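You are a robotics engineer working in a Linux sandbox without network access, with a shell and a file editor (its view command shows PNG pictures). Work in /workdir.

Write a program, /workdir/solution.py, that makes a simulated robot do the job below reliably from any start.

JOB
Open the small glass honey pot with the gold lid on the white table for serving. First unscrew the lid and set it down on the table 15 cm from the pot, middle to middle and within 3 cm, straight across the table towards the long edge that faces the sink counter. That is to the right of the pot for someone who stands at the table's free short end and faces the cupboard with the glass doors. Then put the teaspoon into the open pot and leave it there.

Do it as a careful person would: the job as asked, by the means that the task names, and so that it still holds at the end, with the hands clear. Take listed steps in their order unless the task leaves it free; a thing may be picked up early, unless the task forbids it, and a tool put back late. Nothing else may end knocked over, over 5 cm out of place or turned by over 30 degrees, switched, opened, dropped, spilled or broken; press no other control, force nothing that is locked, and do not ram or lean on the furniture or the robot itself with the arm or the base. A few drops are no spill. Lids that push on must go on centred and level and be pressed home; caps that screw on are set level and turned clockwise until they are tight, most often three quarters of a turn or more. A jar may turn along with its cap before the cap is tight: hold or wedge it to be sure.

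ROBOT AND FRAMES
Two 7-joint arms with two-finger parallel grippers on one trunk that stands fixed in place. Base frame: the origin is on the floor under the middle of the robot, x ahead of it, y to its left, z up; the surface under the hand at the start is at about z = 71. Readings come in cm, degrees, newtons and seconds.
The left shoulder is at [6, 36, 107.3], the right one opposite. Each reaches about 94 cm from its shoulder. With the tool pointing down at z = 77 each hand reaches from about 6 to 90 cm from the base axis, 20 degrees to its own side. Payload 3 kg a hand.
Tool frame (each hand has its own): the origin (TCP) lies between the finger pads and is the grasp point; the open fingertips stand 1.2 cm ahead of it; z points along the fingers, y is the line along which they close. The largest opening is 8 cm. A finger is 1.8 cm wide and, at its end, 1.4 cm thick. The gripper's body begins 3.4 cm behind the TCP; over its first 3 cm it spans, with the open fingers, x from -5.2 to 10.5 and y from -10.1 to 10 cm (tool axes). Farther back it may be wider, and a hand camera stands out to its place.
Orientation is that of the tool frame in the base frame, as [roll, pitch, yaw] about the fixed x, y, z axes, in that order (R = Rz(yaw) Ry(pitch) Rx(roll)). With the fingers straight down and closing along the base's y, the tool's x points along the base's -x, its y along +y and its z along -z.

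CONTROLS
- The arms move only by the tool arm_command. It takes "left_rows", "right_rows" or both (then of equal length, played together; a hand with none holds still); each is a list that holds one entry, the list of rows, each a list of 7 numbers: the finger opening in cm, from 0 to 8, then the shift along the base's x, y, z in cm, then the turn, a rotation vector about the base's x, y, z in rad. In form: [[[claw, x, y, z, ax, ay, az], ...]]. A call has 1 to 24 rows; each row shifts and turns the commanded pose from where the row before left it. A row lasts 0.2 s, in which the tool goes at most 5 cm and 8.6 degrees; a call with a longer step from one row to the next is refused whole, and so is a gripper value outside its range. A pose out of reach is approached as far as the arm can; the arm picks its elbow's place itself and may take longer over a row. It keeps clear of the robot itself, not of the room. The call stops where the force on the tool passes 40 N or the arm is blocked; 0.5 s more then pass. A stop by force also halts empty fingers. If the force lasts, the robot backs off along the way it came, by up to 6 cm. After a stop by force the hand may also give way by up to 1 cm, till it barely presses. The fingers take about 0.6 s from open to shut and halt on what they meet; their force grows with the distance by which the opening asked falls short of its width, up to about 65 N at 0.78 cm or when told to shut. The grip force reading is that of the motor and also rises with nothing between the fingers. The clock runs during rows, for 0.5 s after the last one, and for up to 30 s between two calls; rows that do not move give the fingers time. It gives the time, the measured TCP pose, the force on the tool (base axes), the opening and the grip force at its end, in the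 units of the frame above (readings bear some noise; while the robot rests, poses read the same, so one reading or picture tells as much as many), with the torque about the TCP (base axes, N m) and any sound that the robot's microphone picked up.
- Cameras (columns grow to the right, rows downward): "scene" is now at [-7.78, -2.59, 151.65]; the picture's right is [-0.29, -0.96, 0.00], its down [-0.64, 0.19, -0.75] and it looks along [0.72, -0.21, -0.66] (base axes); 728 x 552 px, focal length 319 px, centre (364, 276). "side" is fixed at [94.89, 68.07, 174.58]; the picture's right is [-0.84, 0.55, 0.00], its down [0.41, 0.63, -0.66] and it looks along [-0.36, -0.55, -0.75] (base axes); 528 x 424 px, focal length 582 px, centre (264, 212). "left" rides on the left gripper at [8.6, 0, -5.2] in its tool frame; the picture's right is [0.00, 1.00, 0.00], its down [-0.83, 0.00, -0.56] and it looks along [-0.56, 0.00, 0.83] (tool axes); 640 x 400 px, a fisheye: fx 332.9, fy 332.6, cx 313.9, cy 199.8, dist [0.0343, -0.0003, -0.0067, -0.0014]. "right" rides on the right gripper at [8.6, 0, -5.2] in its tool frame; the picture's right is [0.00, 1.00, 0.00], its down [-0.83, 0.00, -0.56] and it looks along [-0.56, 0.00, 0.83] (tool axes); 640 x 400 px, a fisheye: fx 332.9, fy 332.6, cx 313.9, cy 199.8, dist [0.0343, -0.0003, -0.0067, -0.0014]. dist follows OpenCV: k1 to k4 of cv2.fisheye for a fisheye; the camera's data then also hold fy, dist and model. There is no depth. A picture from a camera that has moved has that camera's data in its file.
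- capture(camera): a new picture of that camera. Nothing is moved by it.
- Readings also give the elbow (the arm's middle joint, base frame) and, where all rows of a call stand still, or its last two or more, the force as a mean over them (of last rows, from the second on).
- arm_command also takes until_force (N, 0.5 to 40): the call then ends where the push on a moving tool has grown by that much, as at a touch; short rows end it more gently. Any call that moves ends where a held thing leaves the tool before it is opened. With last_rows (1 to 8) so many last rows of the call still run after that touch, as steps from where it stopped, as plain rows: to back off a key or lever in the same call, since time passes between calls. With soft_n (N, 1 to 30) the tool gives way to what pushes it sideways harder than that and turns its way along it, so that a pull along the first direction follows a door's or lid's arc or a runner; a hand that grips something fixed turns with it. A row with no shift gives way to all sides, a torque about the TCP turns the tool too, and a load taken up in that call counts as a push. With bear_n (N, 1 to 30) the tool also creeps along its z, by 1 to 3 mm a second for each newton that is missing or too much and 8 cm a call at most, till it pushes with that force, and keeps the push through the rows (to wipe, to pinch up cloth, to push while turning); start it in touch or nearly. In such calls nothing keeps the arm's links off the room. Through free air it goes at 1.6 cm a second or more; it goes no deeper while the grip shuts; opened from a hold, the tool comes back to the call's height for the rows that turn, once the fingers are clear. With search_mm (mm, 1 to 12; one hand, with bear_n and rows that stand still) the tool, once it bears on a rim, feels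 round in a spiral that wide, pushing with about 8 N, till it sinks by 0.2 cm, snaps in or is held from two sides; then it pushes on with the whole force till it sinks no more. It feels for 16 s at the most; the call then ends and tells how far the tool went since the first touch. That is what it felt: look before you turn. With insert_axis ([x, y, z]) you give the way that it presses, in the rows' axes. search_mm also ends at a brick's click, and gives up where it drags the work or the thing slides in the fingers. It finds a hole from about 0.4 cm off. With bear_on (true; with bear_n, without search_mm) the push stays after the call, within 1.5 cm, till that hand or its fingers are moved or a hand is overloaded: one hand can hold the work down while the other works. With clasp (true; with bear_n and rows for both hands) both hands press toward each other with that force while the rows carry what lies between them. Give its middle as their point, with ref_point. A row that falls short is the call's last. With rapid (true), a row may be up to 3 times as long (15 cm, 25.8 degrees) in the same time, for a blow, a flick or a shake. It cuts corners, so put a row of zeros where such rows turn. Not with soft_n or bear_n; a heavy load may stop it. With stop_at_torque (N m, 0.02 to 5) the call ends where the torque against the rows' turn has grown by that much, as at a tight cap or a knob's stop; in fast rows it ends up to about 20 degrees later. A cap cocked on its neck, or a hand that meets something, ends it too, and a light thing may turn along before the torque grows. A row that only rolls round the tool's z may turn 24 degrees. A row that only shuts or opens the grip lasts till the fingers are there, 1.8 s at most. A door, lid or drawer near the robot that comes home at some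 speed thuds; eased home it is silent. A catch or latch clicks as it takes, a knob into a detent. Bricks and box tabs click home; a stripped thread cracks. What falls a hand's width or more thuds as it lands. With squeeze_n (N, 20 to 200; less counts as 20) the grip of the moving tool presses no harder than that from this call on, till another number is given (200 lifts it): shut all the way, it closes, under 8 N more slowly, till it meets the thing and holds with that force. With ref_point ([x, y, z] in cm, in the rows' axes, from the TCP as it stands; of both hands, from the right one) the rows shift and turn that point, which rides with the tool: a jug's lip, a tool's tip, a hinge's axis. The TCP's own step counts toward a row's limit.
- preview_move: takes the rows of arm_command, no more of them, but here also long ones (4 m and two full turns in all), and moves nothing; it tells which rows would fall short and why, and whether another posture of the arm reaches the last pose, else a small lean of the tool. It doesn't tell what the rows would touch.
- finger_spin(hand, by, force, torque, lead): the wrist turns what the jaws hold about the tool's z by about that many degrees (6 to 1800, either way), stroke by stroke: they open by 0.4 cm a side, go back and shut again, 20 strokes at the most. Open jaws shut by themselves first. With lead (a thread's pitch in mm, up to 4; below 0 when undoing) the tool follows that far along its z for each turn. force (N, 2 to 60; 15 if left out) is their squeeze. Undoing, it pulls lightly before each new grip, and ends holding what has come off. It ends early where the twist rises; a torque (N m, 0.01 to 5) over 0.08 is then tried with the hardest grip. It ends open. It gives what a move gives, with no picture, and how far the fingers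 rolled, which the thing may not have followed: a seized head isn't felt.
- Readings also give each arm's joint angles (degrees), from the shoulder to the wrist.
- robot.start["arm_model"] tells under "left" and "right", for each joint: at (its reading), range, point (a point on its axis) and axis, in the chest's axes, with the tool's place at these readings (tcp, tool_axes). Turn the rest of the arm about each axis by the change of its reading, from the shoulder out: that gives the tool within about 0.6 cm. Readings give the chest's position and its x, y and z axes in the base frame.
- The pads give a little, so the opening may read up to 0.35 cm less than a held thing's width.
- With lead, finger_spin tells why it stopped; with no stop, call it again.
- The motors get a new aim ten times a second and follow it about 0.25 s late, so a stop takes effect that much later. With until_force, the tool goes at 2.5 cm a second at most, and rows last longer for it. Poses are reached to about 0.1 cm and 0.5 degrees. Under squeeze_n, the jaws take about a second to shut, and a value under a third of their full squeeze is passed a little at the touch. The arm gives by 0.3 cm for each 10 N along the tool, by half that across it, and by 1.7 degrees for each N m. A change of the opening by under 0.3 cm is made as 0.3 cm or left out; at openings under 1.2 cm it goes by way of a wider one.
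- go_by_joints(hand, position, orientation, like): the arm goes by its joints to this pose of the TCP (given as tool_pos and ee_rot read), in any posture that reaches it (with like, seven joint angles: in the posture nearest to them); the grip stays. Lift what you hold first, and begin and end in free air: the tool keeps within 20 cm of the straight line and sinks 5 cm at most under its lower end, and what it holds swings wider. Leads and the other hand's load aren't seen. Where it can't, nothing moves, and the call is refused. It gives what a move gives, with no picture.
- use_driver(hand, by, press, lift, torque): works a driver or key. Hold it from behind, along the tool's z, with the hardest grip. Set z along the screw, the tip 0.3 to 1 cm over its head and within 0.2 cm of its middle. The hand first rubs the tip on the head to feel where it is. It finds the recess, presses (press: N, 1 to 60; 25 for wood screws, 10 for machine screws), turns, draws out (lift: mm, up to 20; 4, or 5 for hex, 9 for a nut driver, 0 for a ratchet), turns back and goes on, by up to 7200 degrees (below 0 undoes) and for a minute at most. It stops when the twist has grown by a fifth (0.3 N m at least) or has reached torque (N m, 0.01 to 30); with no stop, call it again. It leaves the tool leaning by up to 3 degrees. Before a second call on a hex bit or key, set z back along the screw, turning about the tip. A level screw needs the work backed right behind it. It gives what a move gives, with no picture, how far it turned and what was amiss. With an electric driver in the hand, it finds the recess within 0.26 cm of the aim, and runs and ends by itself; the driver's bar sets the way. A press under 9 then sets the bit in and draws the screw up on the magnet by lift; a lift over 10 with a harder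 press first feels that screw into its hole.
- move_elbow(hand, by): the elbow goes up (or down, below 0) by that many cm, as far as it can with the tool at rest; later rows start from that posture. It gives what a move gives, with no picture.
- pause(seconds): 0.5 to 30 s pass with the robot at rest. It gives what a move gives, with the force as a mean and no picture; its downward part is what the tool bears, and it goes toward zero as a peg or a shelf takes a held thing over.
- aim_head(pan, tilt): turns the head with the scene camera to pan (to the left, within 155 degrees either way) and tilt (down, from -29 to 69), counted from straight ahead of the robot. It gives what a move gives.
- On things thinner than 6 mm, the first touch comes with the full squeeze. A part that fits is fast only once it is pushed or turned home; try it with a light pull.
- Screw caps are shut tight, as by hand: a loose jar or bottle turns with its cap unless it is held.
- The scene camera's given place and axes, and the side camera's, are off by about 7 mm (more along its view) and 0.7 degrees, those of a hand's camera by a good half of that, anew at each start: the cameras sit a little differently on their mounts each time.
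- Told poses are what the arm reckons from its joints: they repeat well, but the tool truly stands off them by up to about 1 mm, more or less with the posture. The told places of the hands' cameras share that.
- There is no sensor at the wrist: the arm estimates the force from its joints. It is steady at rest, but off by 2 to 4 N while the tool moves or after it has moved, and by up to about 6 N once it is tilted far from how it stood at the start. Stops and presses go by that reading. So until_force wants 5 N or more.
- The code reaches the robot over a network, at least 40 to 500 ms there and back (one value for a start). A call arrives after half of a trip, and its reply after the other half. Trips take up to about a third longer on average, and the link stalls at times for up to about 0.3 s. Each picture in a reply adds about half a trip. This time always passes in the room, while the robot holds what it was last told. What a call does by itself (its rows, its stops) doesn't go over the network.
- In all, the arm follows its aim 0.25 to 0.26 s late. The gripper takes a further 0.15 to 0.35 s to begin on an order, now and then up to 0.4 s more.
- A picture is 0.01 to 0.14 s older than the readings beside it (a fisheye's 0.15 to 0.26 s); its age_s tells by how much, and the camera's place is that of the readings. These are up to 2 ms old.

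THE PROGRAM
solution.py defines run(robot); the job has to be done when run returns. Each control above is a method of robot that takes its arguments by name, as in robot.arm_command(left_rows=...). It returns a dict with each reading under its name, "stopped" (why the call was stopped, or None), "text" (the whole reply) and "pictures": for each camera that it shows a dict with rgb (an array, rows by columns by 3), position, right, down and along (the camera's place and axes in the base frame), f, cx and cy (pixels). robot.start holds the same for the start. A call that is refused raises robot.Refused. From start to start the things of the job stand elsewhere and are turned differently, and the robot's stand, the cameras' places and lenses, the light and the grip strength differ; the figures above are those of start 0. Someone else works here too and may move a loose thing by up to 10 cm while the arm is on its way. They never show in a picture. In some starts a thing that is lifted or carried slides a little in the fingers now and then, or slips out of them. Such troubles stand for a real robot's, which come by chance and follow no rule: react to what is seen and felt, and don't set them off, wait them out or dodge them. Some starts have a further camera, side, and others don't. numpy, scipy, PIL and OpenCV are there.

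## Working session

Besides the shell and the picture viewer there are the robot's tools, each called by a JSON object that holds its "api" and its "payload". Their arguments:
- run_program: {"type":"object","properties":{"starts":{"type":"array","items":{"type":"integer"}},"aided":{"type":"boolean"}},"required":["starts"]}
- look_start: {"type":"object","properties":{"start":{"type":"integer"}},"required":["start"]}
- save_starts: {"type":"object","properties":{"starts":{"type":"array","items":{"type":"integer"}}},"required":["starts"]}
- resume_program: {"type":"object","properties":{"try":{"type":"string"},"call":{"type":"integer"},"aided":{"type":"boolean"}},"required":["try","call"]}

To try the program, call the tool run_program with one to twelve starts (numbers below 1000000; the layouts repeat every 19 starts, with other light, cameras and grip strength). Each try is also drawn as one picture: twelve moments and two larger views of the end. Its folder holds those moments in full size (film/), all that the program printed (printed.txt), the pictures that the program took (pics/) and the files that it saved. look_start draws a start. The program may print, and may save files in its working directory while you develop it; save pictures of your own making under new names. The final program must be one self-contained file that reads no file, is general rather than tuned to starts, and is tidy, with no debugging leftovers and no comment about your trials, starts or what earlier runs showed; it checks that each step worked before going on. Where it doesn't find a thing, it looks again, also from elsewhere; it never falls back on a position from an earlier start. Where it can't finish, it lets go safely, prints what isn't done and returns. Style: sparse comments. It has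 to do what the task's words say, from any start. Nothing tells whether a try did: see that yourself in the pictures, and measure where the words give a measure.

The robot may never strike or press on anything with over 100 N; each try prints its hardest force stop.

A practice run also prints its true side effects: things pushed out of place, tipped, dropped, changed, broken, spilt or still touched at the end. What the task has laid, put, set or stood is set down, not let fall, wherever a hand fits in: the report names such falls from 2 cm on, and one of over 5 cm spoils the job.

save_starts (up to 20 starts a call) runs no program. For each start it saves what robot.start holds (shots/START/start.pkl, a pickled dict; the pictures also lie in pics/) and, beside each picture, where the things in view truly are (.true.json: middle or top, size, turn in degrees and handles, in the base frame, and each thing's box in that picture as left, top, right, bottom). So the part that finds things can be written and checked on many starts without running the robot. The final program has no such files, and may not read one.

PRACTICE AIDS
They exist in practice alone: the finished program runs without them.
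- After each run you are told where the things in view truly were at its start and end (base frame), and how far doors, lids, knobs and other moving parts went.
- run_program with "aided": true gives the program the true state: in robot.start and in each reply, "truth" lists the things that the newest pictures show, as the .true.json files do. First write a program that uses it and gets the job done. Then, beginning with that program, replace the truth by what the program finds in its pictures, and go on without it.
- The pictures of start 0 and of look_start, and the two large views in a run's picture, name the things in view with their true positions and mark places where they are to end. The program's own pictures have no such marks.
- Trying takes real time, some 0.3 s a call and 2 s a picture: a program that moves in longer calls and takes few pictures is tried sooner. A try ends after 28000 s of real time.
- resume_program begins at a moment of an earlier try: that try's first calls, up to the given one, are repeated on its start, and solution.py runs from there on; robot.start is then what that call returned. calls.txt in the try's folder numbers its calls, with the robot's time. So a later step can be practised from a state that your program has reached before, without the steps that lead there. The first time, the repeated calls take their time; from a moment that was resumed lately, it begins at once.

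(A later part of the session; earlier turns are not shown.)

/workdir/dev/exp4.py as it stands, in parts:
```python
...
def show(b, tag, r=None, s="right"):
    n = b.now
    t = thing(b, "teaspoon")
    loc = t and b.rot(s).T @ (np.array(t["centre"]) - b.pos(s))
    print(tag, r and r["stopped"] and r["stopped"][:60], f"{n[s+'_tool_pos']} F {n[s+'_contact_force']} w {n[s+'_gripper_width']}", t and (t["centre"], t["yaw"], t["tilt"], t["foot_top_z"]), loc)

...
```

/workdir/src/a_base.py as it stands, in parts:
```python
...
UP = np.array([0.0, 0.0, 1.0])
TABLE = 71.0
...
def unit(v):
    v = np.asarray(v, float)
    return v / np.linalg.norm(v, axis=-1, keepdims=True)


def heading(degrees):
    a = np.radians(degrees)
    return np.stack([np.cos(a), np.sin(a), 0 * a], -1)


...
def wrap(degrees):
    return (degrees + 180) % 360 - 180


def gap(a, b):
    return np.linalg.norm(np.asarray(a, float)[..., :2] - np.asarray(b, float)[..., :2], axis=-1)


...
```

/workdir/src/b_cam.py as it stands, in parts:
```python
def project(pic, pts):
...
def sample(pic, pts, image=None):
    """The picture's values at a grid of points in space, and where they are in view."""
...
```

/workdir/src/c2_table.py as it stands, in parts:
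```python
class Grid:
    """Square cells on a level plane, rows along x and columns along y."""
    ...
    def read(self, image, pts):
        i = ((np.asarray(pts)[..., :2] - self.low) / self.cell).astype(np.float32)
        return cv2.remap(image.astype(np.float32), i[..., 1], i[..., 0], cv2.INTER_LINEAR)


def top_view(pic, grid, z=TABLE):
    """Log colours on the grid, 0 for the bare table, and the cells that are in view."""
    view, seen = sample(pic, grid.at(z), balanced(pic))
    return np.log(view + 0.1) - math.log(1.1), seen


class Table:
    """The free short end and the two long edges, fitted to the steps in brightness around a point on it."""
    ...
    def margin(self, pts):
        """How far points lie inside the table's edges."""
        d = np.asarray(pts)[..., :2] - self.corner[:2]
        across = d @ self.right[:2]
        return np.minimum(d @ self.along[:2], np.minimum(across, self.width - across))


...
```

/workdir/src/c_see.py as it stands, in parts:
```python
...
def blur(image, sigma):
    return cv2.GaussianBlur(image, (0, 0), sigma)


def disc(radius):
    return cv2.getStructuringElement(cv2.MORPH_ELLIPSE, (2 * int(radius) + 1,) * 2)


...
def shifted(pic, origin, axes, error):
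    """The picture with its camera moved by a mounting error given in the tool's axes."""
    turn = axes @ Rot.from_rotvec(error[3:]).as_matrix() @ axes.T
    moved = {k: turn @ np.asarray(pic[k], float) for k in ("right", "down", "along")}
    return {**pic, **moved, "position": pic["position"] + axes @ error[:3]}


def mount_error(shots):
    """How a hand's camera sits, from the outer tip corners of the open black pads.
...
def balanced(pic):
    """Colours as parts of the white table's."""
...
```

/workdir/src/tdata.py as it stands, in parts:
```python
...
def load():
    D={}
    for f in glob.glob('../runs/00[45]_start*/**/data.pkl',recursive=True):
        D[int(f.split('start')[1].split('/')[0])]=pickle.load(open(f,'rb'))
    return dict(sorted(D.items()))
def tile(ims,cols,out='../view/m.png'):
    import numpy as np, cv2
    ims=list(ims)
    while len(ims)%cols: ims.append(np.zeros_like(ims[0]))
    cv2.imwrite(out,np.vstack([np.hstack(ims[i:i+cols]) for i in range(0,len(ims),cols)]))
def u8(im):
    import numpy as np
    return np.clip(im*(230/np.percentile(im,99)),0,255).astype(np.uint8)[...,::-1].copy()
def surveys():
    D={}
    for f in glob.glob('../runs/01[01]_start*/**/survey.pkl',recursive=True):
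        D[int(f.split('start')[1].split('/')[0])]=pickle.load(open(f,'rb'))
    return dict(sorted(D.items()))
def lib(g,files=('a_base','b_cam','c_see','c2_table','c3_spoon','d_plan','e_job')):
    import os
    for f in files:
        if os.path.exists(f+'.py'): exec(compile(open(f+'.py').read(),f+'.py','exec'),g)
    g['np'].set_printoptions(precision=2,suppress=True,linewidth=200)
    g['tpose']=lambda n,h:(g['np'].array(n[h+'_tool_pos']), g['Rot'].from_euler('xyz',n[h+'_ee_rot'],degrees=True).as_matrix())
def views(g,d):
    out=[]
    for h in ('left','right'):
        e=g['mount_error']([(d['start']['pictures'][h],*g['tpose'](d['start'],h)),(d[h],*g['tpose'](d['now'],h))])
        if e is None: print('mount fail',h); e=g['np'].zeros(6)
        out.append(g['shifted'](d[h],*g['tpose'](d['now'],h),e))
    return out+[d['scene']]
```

View /workdir/view/m.png

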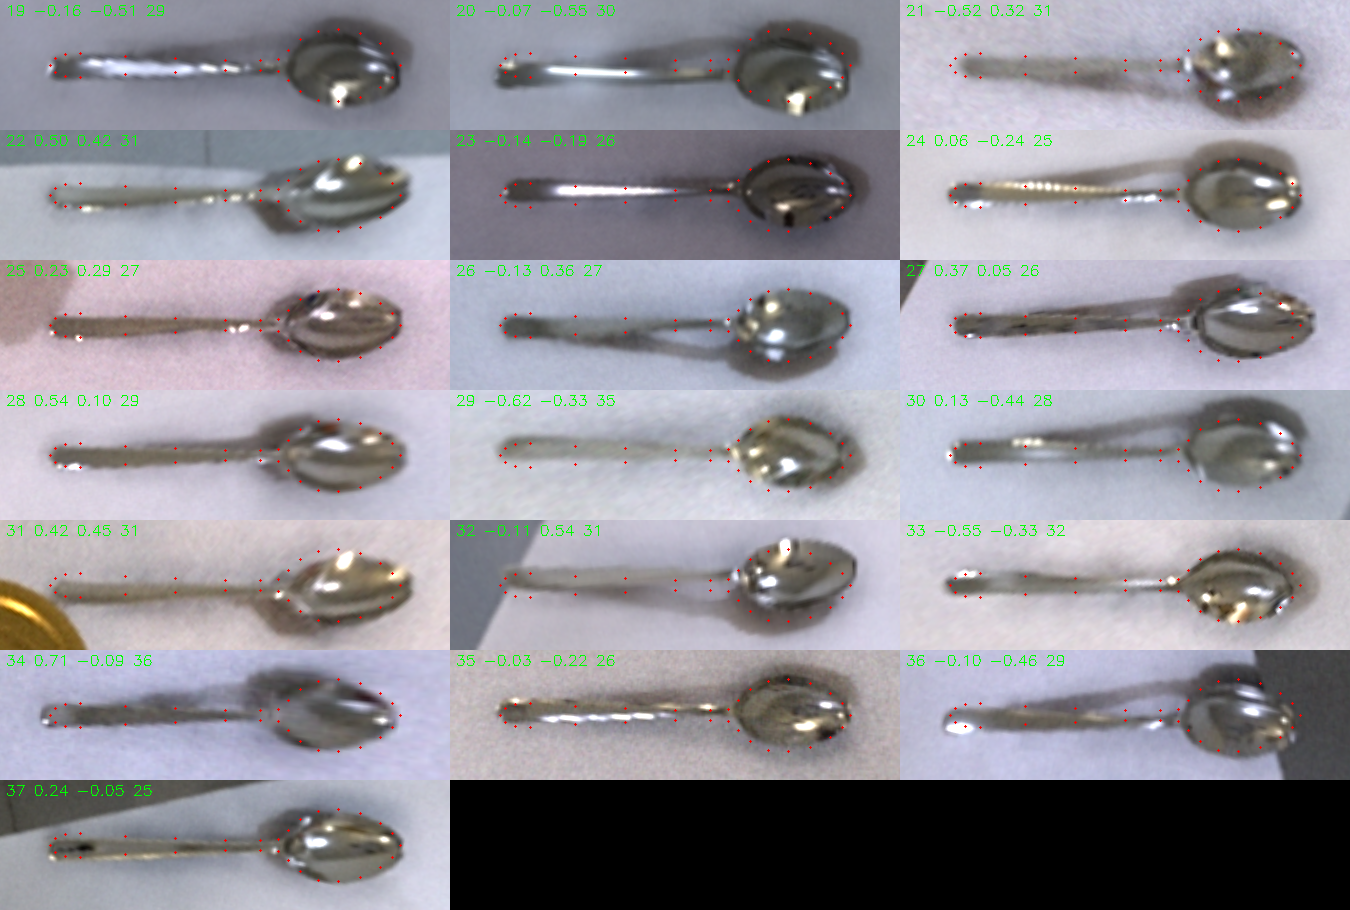

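```bash
cd /workdir/src && cat > c3_spoon.py <<'EOF'


# The lying spoon from the handle's end to the bowl's tip: place along it, half width, height.
SPOON = np.array([[-7, 0, .12], [-6.85, .3, .12], [-6.4, .43, .13], [-5.6, .46, .17], [-4.8, .42, .24], [-4, .38, .32],
                  [-3, .33, .44], [-2, .28, .58], [-1, .24, .75], [0, .2, .92], [1, .19, 1.1], [2, .2, 1.25], [2.45, .45, 1.27],
                  [2.8, .9, 1.28], [3.3, 1.22, 1.29], [3.9, 1.42, 1.3], [4.5, 1.45, 1.3], [5.1, 1.37, 1.3], [5.7, 1.15, 1.3],
                  [6.3, .83, 1.3], [6.8, .42, 1.3], [7, 0, 1.3]])
SPOON_RING = np.concatenate([SPOON, SPOON[-2::-1] * [1, -1, 1]])
SPOON_POINTS, SPOON_WAYS = (SPOON_RING[1:] + SPOON_RING[:-1]) / 2, unit(np.diff(SPOON_RING, axis=0))


class Edges:
    """How well lines in space fall on a picture's edges."""

    def __init__(self, pic, spread=0.0):
        light = np.log(blur(balanced(pic), 0.6) + 0.15)
        gy, gx = np.gradient(light, axis=(0, 1))
        field = np.stack([gy * gy - gx * gx, -2 * gx * gy, gx * gx + gy * gy], -1).mean(2)
        floor = max(8 * np.percentile(field[..., 2], 35), 0.025 ** 2)
        self.pic, self.field = pic, field / (field[..., 2:] + floor)
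        if spread:
            self.field = blur(self.field, spread)

    def along(self, points, ways):
        """Near 1 where an edge runs the given way, near -1 where one crosses it, else 0."""
        shape = points.shape[:-1]
        points, ways = (np.broadcast_to(v, points.shape).reshape(-1, shape[-1], 3) for v in (points, ways))
        px = project(self.pic, points)
        u, v = np.moveaxis(project(self.pic, points + 0.05 * ways) - px, -1, 0)
        px = np.clip(px, -9, 5000).astype(np.float32)
        field = np.concatenate([cv2.remap(self.field, part, None, cv2.INTER_LINEAR) for part in np.array_split(px, len(px) // 30000 + 1)])
        return ((field[..., 0] * (u * u - v * v) + field[..., 1] * 2 * u * v) / (u * u + v * v + 1e-12)).reshape(shape)


def spoon_axes(yaw):
    return np.stack([heading(yaw), heading(yaw + 90), heading(yaw) * 0 + UP], -2)


def spoon_fit(edges, spoons, every=1):
    """Scores for rows of x, y, yaw. Both the handle and the bowl have to show."""
    axes = spoon_axes(spoons[..., 2])
    origin = np.concatenate([spoons[..., :2], np.full_like(spoons[..., 2:], TABLE)], -1)[..., None, :]
    points, ways = SPOON_POINTS[::every], SPOON_WAYS[::every]
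    score = edges.along(origin + points @ axes, ways @ axes)
    handle, bowl = score[..., points[:, 0] < 2].mean(-1), score[..., points[:, 0] > 2].mean(-1)
    return (handle + bowl + np.minimum(handle, bowl)) / 3


def lattice(*spans):
    return np.stack(np.meshgrid(*[np.arange(-size, size + 1e-6, step) for size, step in spans], indexing="ij"), -1)


def spoon_near(pic, guess, reach, turn):
    """The best place for the spoon near a guess, and its score."""
    scale = pic["f"] / np.linalg.norm(np.append(guess[:2], TABLE) - pic["position"])
    rough = guess + lattice((reach, 0.3), (reach, 0.3), (turn, 3.0)).reshape(-1, 3)
    rough = rough[np.argsort(-spoon_fit(Edges(pic, 0.15 * scale), rough))[:60]]
    fine = (rough[:, None] + lattice((0.1, 0.1), (0.1, 0.1), (1.0, 1.0)).reshape(-1, 3)).reshape(-1, 3)
    score = spoon_fit(Edges(pic), fine)
    return fine[score.argmax()], score.max()


def spoons_in(pics, table):
    """Likely places of the spoon on the table, as (score, [x, y, yaw]), best first."""
    grid = Grid((30, -60), (112, 60), 0.3)
    marks = []
    for pic in pics:
        view, seen = top_view(pic, grid, TABLE + 1)
        dark = cv2.morphologyEx(blur(view.mean(2), 1), cv2.MORPH_BLACKHAT, disc(3.5 / grid.cell))
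        marks.append(cv2.dilate(blur(dark, 0.8 / grid.cell) * seen, disc(1 / grid.cell)))
    marks = blur(np.sort(marks, 0)[-2:].prod(0) ** 0.5 if len(marks) > 1 else marks[0], 2) * (table.margin(grid.xy) > -3)
    tops = np.argwhere((marks == cv2.dilate(marks, disc(2.5 / grid.cell))) & (marks > 0.08))
    bowls = grid.xy[tuple(tops[np.argsort(-marks[tuple(tops.T)])[:25]].T)]
    edges = [Edges(pic, 1.0) for pic in pics]
    found = []
    for bowl in bowls:
        spoons = lattice((2.4, 0.4), (2.4, 0.4), (180, 5.0))
        spoons[..., :2] += bowl - 4.6 * heading(spoons[..., 2])[..., :2]
        scores = [spoon_fit(e, spoons, 2) for e in edges]
        total = np.mean([ndimage.maximum_filter(s, (7, 7, 1) if "dist" not in e.pic else (3, 3, 1)) + 0.2 * s for s, e in zip(scores, edges)], 0)
        found.append((total.max() / 1.2, spoons.reshape(-1, 3)[total.argmax()]))
    return sorted(found, key=lambda f: -f[0])
EOF
cat > t4.py <<'EOF'
from tdata import *
import sys,time
lib(globals())
A=[]
for s,d in surveys().items(): A.append((s,views(globals(),d),d['truth']['honey jar'],d['truth']['teaspoon'],None))
for s,d in load().items():
    pics=views(globals(),dict(start=d['start'],left=d['aleft'],right=d['aright'],scene=d['ascene'],now=d['now_a']))
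    h,pic,p,R=d['sp']
    e=mount_error([(d['start']['pictures'][h],*tpose(d['start'],h)),(d['a'+h],*tpose(d['now_a'],h))])
    A.append((s,pics,d['jar'],d['spoon'],shifted(pic,p,R,e)))
for s,pics,jar,sp,close in A:
    if sys.argv[1:] and str(s) not in sys.argv[1:]: continue
    T=Table(pics,np.array(jar['centre'])); true=np.array([*sp['centre'][:2],sp['yaw']])
    t0=time.time(); F=spoons_in(pics,T); t1=time.time()
    err=lambda v:np.r_[v[:2]-true[:2],wrap(v[2]-true[2])]
    good=[i for i,f in enumerate(F) if gap(f[1],true)<2.5 and abs(err(f[1])[2])<15]
    bad=[f for i,f in enumerate(F) if i not in good]
    msg=f'{s} n {len(F)} rank {good[:1]} {F[good[0]][0] if good else 0:.2f} {err(F[good[0]][1]) if good else ""} other {bad[0][0]:.2f} {bad[0][1]} t {t1-t0:.1f}'
    if close:
        v,sc=spoon_near(close,true+[1,-.7,5],2.4,15); v2,sc2=spoon_near(close,true+[0,0,180],2.4,15)
        msg+=f' | close {sc:.2f} {spoon_axes(true[2])[:2,:2]@err(v)[:2]} {err(v)[2]:.0f} flipped {sc2:.2f} t {time.time()-t1:.1f}'
    print(msg)
EOF
python3 t4.py
```

```text
38 n 25 rank [0] 0.49 [-0.5  -0.18  2.  ] other 0.39 [ 97.5   19.28 -60.  ] t 2.1
39 n 22 rank [0] 0.46 [-0.3  -0.48  4.  ] other 0.35 [ 113.66  -51.78 -130.  ] t 1.6
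40 n 24 rank [0] 0.46 [-0.74 -0.28 -6.  ] other 0.37 [ 97.2   13.18 -60.  ] t 1.8
41 n 25 rank [] 0.00  other 0.37 [ 97.27  20.26 145.  ] t 1.7
42 n 25 rank [0] 0.50 [ 0.07 -0.32  4.  ] other 0.39 [ 99.1   11.18 -60.  ] t 1.7
44 n 22 rank [0] 0.55 [-0.47 -0.06  1.  ] other 0.31 [103.95  21.95 -45.  ] t 1.5
45 n 21 rank [0] 0.43 [-0.34 -0.38 -2.  ] other 0.36 [110.46   0.17 -55.  ] t 1.5
46 n 25 rank [0] 0.36 [-0.34 -0.11  1.  ] other 0.31 [71.66 29.63 55.  ] t 1.7
47 n 25 rank [0] 0.47 [ 0.22 -0.   -2.  ] other 0.34 [  54.47    5.84 -145.  ] t 1.7
48 n 22 rank [0] 0.46 [-0.17 -0.1  -2.  ] other 0.36 [107.6   10.58 -60.  ] t 1.4
49 n 22 rank [0] 0.49 [-0.37 -0.32  0.  ] other 0.34 [107.26  18.27 -55.  ] t 1.5
50 n 25 rank [0] 0.41 [-0.3  -0.02 -2.  ] other 0.33 [ 99.9   -1.63 100.  ] t 1.8
51 n 25 rank [0] 0.35 [-0.43 -0.08 -2.  ] other 0.31 [ 97.3   20.08 -60.  ] t 1.8
52 n 25 rank [0] 0.37 [ 0.46 -0.02  5.  ] other 0.33 [ 90.7  -37.18  60.  ] t 1.7
53 n 19 rank [0] 0.43 [0.18 0.43 1.  ] other 0.39 [107.6   12.08 -60.  ] t 1.4
54 n 25 rank [0] 0.46 [-1.2  -0.83  4.  ] other 0.30 [ 89.56  26.97 -65.  ] t 1.8
55 n 17 rank [] 0.00  other 0.34 [  81.83    9.   -170.  ] t 1.3
56 n 25 rank [0] 0.45 [-0.23 -0.1   2.  ] other 0.32 [  59.98   14.6  -175.  ] t 1.9
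63 n 23 rank [0] 0.48 [-1.07  0.14  1.  ] other 0.40 [108.14  16.82 -50.  ] t 1.7
19 n 25 rank [0] 0.49 [-0.5   0.22  2.  ] other 0.36 [ 99.3   18.68 -60.  ] t 1.9 | close 0.68 [ 0.21 -0.07] 1 flipped 0.33 t 0.1
20 n 25 rank [0] 0.44 [-0.3  -0.73 -1.  ] other 0.35 [107.66  10.47 -55.  ] t 1.8 | close 0.67 [-0.07 -0.21] 2 flipped 0.38 t 0.1
21 n 25 rank [0] 0.48 [-0.44 -0.28 -6.  ] other 0.37 [ 97.3   13.38 -60.  ] t 1.9 | close 0.52 [ 0.28 -0.05] 0 flipped 0.27 t 0.1
22 n 25 rank [] 0.00  other 0.41 [ 98.07  20.56 145.  ] t 1.9 | close 0.65 [-0.07 -0.07] 0 flipped 0.34 t 0.2
23 n 25 rank [0] 0.50 [-0.61 -0.14 -1.  ] other 0.34 [ 95.9   14.78 -60.  ] t 1.9 | close 0.68 [0.37 0.21] 0 flipped 0.31 t 0.2
24 n 25 rank [0] 0.54 [-0.46 -0.02  2.  ] other 0.40 [ 99.35  19.85 -45.  ] t 1.9 | close 0.76 [0.01 0.14] 0 flipped 0.31 t 0.2
25 n 25 rank [0] 0.54 [-0.37 -0.26  1.  ] other 0.33 [ 92.46 -31.97  55.  ] t 1.9 | close 0.70 [-0.22  0.  ] 0 flipped 0.33 t 0.2
26 n 25 rank [0] 0.47 [-0.14  0.02 -2.  ] other 0.42 [110.7    1.18 -60.  ] t 1.9 | close 0.59 [0. 0.] -1 flipped 0.32 t 0.2
27 n 25 rank [0] 0.44 [-0.32 -0.03 -4.  ] other 0.38 [ 97.9   20.18 -60.  ] t 1.8 | close 0.73 [0.19 0.06] 1 flipped 0.32 t 0.1
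28 n 25 rank [0] 0.54 [-1.08 -0.3  -2.  ] other 0.34 [67.56 19.33 55.  ] t 1.8 | close 0.72 [-0.18 -0.09] 0 flipped 0.32 t 0.1
29 n 23 rank [0] 0.46 [-0.87  0.5  -2.  ] other 0.38 [107.45  11.75 -45.  ] t 1.6 | close 0.59 [-0.04  0.3 ] 0 flipped 0.28 t 0.1
30 n 25 rank [0] 0.44 [-0.69 -0.74  5.  ] other 0.39 [ 98.1   26.78 -60.  ] t 1.8 | close 0.50 [-0.22  0.03] 0 flipped 0.32 t 0.1
31 n 25 rank [0] 0.41 [-1.    0.38 -2.  ] other 0.35 [46.46  5.03 55.  ] t 1.8 | close 0.67 [ 0.15 -0.33] -1 flipped 0.39 t 0.1
32 n 25 rank [0] 0.41 [-0.43 -0.48 -2.  ] other 0.32 [ 85.68 -35.13 -20.  ] t 1.7 | close 0.62 [0.13 0.25] -1 flipped 0.35 t 0.1
33 n 25 rank [0] 0.43 [-0.16 -0.27  0.  ] other 0.33 [ 96.1   20.98 -60.  ] t 1.7 | close 0.64 [0.14 0.02] 1 flipped 0.31 t 0.1
34 n 25 rank [0] 0.38 [-0.92  0.13  1.  ] other 0.35 [  55.37    6.74 -145.  ] t 1.8 | close 0.68 [-0.95  0.01] 0 flipped 0.29 t 0.1
35 n 25 rank [0] 0.50 [-0.3  -0.33  4.  ] other 0.34 [ 93.26  24.87 -55.  ] t 1.8 | close 0.61 [0.05 0.22] 1 flipped 0.29 t 0.1
36 n 22 rank [0] 0.38 [ 0.4  -0.38  8.  ] other 0.30 [103.22   9.8    5.  ] t 1.6 | close 0.59 [-0.17 -0.14] 3 flipped 0.33 t 0.1
37 n 25 rank [0] 0.53 [-0.33 -0.2   2.  ] other 0.28 [  93.88  -12.2  -175.  ] t 1.8 | close 0.68 [-0.1  -0.02] 0 flipped 0.40 t 0.1
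```

```bash
cd /workdir/src && cat > t5.py <<'EOF'
from tdata import *
import sys,time
lib(globals())
A=[]
for s,d in surveys().items():
    if str(s) in sys.argv[1:]: A.append((s,views(globals(),d),d['truth']['teaspoon']))
for s,d in load().items():
    if str(s) in sys.argv[1:]: A.append((s,views(globals(),dict(start=d['start'],left=d['aleft'],right=d['aright'],scene=d['ascene'],now=d['now_a'])),d['spoon']))
ims=[]
for s,pics,sp in A:
    c=np.array(sp['centre']); grid=Grid(c-12,c+12,.1)
    for pic in pics:
        v,_=top_view(pic,grid,72)
        ims.append(u8(np.exp(v))[::-1,::-1][:240,:240])
tile(ims,6)
EOF
python3 t5.py 41 22 55 36 51 46 52 34
```

```text
(no output)
```

View /workdir/view/m.png

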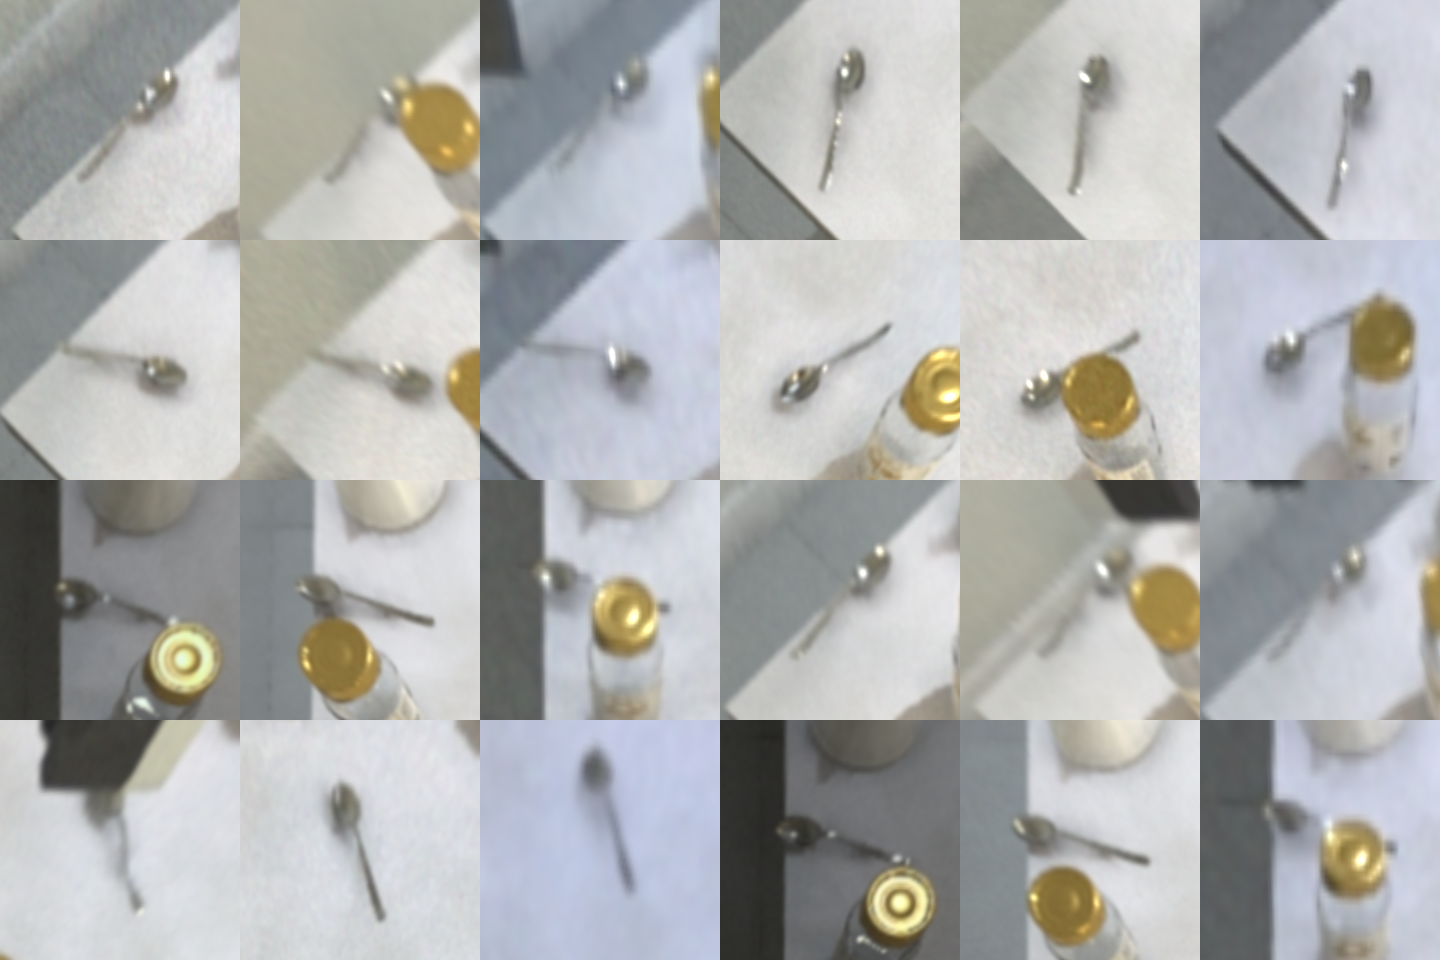

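```bash
cd /workdir/src && python3 - <<'EOF'
s=open('c3_spoon.py').read()
i=s.index('def spoon_fit'); j=s.index('def lattice')
s=s[:i]+'''def spoon_fit(edges, spoons, every=1):
    """Scores for rows of x, y, yaw. Handle and bowl both have to show, and the handle has to end."""
    axes = spoon_axes(spoons[..., 2])
    origin = np.concatenate([spoons[..., :2], np.full_like(spoons[..., 2:], TABLE)], -1)[..., None, :]
    beyond = np.array([[u, v, 0.1] for u in (-8.5, -10) for v in (-0.4, 0.4)])
    points = np.concatenate([SPOON_POINTS[::every], beyond])
    ways = np.concatenate([SPOON_WAYS[::every], [[1, 0, 0]] * len(beyond)])
    score = edges.along(origin + points @ axes, ways @ axes)
    u = points[:, 0]
    handle = score[..., (u < 2) & (u > -8)].mean(-1) - 0.5 * np.maximum(score[..., u < -8].mean(-1), 0)
    bowl = score[..., u > 2].mean(-1)
    return (handle + bowl + np.minimum(handle, bowl)) / 3


'''+s[j:]
i=s.index('def spoons_in')
s=s[:i]+'''def spoons_in(pics, table):
    """Likely places of the spoon on the table, as (score, [x, y, yaw]), best first."""
    grid = Grid((30, -60), (112, 60), 0.3)
    edges = [Edges(pic, 1.0) for pic in pics]
    marks = []
    for e in edges:
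        field, seen = sample(e.pic, grid.at(TABLE + 1.2), e.field)
        field = blur(field * seen[..., None], 1 / grid.cell)
        busy = field[..., 2] - np.hypot(field[..., 0], field[..., 1])
        marks.append(cv2.dilate(busy - blur(busy, 3 / grid.cell), disc(2)))
    marks = blur(np.mean(marks, 0), 2) * (table.margin(grid.xy) > -3)
    tops = np.argwhere((marks == cv2.dilate(marks, disc(2 / grid.cell))) & (marks > 0.03))
    found = []
    for top in tops[np.argsort(-marks[tuple(tops.T)])[:25]]:
        spoons = lattice((2.1, 0.35), (2.1, 0.35), (180, 4.0))
        spoons[..., :2] += grid.xy[tuple(top)] - 4.6 * heading(spoons[..., 2])[..., :2]
        scores = [spoon_fit(e, spoons, 2) for e in edges]
        slack = [(3, 3, 1) if "dist" in pic else (7, 7, 1) for pic in pics]
        total = np.mean([0.8 * ndimage.maximum_filter(s, size) + 0.2 * s for s, size in zip(scores, slack)], 0)
        found.append((total.max(), spoons.reshape(-1, 3)[total.argmax()], marks[tuple(top)], len(found)))
    return sorted(found, key=lambda f: -f[0])
'''
open('c3_spoon.py','w').write(s)
s=open('t4.py').read()
i=s.index("    t0=time.time(); F=")
s=s[:i]+'''    err=lambda v:np.r_[v[:2]-true[:2],wrap(v[2]-true[2])]
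    def rep(F):
        good=[i for i,f in enumerate(F) if gap(f[1],true)<2.5 and abs(err(f[1])[2])<15]
        bad=[f for i,f in enumerate(F) if i not in good]
        g=F[good[0]] if good else (0,true,0,0)
        return f'rank {good[:1]} {g[0]:.2f} m {g[2]:.2f} #{g[3]} {err(g[1])} other {bad[0][0]:.2f} m {bad[0][2]:.2f} {np.round(bad[0][1])}'
    msg=f'{s} '+rep(spoons_in(pics,T))
    if close:
        F=spoons_in([close],T)[:5]; F=sorted([(*spoon_near(close,f[1],.6,6)[::-1],*f[2:]) for f in F],key=lambda f:-f[0])
        msg+=' | '+rep(F)
    print(msg)
'''
open('t4.py','w').write(s)
EOF
time python3 t4.py
```

```text
38 rank [0] 0.50 m 0.47 #0 [-0.63 -0.02  1.  ] other 0.37 m 0.27 [ 97.  20. -64.]
39 rank [0] 0.45 m 0.41 #0 [-0.18 -0.42  3.  ] other 0.34 m 0.14 [  83.   13. -100.]
40 rank [0] 0.47 m 0.49 #0 [-0.87 -0.18 -4.  ] other 0.32 m 0.30 [ 96.  15. -64.]
41 rank [] 0.00 m 0.00 #0 [0. 0. 0.] other 0.32 m 0.36 [ 97.  20. 148.]
42 rank [0] 0.52 m 0.45 #0 [-0.08 -0.32  2.  ] other 0.36 m 0.26 [ 98.  13. -64.]
44 rank [0] 0.54 m 0.40 #0 [-0.26 -0.19 -2.  ] other 0.32 m 0.18 [  67.   25. -124.]
45 rank [0] 0.44 m 0.47 #0 [-0.27 -0.08  0.  ] other 0.31 m 0.22 [  99.  -33. -128.]
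46 rank [0] 0.36 m 0.28 #2 [-0.47 -0.33  0.  ] other 0.27 m 0.17 [ 90. -38. -72.]
47 rank [0] 0.47 m 0.39 #0 [-0.11 -0.14  0.  ] other 0.29 m 0.20 [ 81. -26. -72.]
48 rank [0] 0.48 m 0.46 #0 [-0.34 -0.04  0.  ] other 0.32 m 0.25 [ 88.  30. 156.]
49 rank [0] 0.47 m 0.33 #0 [-0.32  0.08  2.  ] other 0.27 m 0.17 [  81.   31. -104.]
50 rank [0] 0.39 m 0.30 #1 [ 0.08 -0.12 -6.  ] other 0.30 m 0.18 [ 88.  19. 136.]
51 rank [0] 0.31 m 0.39 #0 [0.07 0.32 0.  ] other 0.28 m 0.21 [ 116.  -29. -136.]
52 rank [0] 0.34 m 0.34 #0 [ 0.48 -0.27  3.  ] other 0.32 m 0.26 [ 91. -37.  56.]
53 rank [0] 0.42 m 0.41 #0 [0.23 0.58 1.  ] other 0.31 m 0.23 [ 88.  31. 156.]
54 rank [0] 0.47 m 0.45 #0 [-1.01  0.49  0.  ] other 0.27 m 0.17 [ 89. -28. -56.]
55 rank [0] 0.31 m 0.41 #0 [0.32 0.03 7.  ] other 0.29 m 0.26 [102. -22. -40.]
56 rank [0] 0.42 m 0.37 #0 [-0.05 -0.09  0.  ] other 0.28 m 0.20 [ 96.  14. -16.]
63 rank [0] 0.50 m 0.36 #1 [-0.46 -0.14 -2.  ] other 0.32 m 0.29 [ 94. -32. -80.]
19 rank [0] 0.49 m 0.40 #0 [-0.43  0.18  1.  ] other 0.29 m 0.23 [ 81. -19. -76.] | rank [0] 0.66 m 0.41 #1 [0.12 0.18 1.  ] other 0.61 m 0.31 [ 96. -61.  61.]
20 rank [0] 0.43 m 0.43 #0 [-0.23 -0.72  3.  ] other 0.29 m 0.27 [ 89.  30. 152.] | rank [0] 0.68 m 0.39 #2 [ 0.22 -0.12  2.  ] other 0.50 m 0.38 [ 93. -32.  29.]
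21 rank [0] 0.48 m 0.49 #0 [-0.32  0.02 -4.  ] other 0.35 m 0.30 [ 97.  15. -64.] | rank [1] 0.50 m 0.44 #0 [-0.37 -0.38 -1.  ] other 0.51 m 0.35 [ 119.  -31. -141.]
22 rank [0] 0.35 m 0.43 #0 [-1.41  0.05  3.  ] other 0.35 m 0.40 [ 81. -19. -76.] | rank [0] 0.64 m 0.28 #7 [-0.18  0.07 -1.  ] other 0.38 m 0.40 [114. -30. 153.]
23 rank [0] 0.55 m 0.46 #0 [-0.43  0.03  2.  ] other 0.31 m 0.21 [104.   6. 156.] | rank [0] 0.69 m 0.34 #5 [-0.23  0.18  1.  ] other 0.50 m 0.45 [  89.  -50. -131.]
24 rank [0] 0.57 m 0.49 #0 [-0.38 -0.17  0.  ] other 0.31 m 0.39 [ 86. -25. -80.] | rank [0] 0.75 m 0.37 #1 [-0.13  0.08  0.  ] other 0.37 m 0.24 [ 62. -55. -33.]
25 rank [0] 0.53 m 0.41 #0 [-0.31  0.16 -2.  ] other 0.33 m 0.19 [  68.   26. -124.] | rank [0] 0.69 m 0.26 #7 [-0.05 -0.03  0.  ] other 0.41 m 0.18 [ 98.  27. 157.]
26 rank [0] 0.46 m 0.49 #0 [-0.02 -0.03  0.  ] other 0.33 m 0.23 [ 94. -41. -72.] | rank [0] 0.59 m 0.41 #3 [-0.02  0.02  0.  ] other 0.53 m 0.11 [110. -58.  83.]
27 rank [0] 0.44 m 0.39 #1 [-0.57 -0.38  0.  ] other 0.30 m 0.26 [ 88. -37.  36.] | rank [0] 0.73 m 0.29 #7 [ 0.18 -0.03  1.  ] other 0.51 m 0.21 [103.   3. 149.]
28 rank [0] 0.53 m 0.42 #0 [-0.86 -0.44  0.  ] other 0.33 m 0.19 [ 96.  14. -64.] | rank [0] 0.72 m 0.33 #12 [-0.16 -0.04  0.  ] other 0.64 m 0.38 [100. -60. 171.]
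29 rank [0] 0.47 m 0.41 #1 [-0.84  0.41  0.  ] other 0.30 m 0.32 [ 88.  30. 152.] | rank [0] 0.59 m 0.34 #1 [ 0.01 -0.29  0.  ] other 0.44 m 0.24 [100.  20. -60.]
30 rank [0] 0.47 m 0.38 #0 [-0.57 -0.47  2.  ] other 0.36 m 0.23 [ 98.  27. -64.] | rank [0] 0.50 m 0.39 #2 [-0.22 -0.27  0.  ] other 0.45 m 0.13 [ 97. -13.  33.]
31 rank [0] 0.37 m 0.32 #1 [-1.47  0.21  2.  ] other 0.32 m 0.14 [47.  5. 56.] | rank [1] 0.45 m 0.31 #5 [-0.12  0.27 -6.  ] other 0.49 m 0.29 [109. -62.  90.]
32 rank [0] 0.40 m 0.37 #0 [-0.23 -0.63 -4.  ] other 0.32 m 0.22 [ 86. -35. -20.] | rank [0] 0.62 m 0.41 #4 [ 0.22 -0.18 -1.  ] other 0.43 m 0.31 [74. -2. 96.]
33 rank [0] 0.41 m 0.35 #1 [-0.22 -0.27  3.  ] other 0.32 m 0.18 [ 89. -38.  60.] | rank [0] 0.62 m 0.40 #4 [-0.08  0.09  1.  ] other 0.44 m 0.31 [ 90. -36.  34.]
34 rank [0] 0.37 m 0.42 #0 [-0.82 -0.07  1.  ] other 0.30 m 0.17 [48. -1. 60.] | rank [0] 0.69 m 0.39 #0 [-0.92 -0.32  0.  ] other 0.44 m 0.20 [113. -66. 112.]
35 rank [0] 0.50 m 0.44 #0 [-0.46 -0.46  0.  ] other 0.31 m 0.34 [ 88. -27. -76.] | rank [0] 0.61 m 0.32 #5 [-0.16  0.14  1.  ] other 0.52 m 0.38 [  93.  -45. -111.]
36 rank [0] 0.36 m 0.40 #0 [ 0.32 -0.52  7.  ] other 0.27 m 0.19 [ 84.   0. 120.] | rank [0] 0.59 m 0.29 #9 [ 0.09 -0.21  3.  ] other 0.53 m 0.32 [ 93. -22. -30.]
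37 rank [0] 0.47 m 0.39 #1 [-0.3  -0.39  0.  ] other 0.25 m 0.22 [ 88. -16. -48.] | rank [0] 0.60 m 0.33 #2 [-0.1  -0.04  0.  ] other 0.46 m 0.33 [ 63. -11. 110.]
real	2m51.241s
user	2m42.126s
sys	0m13.671s
```

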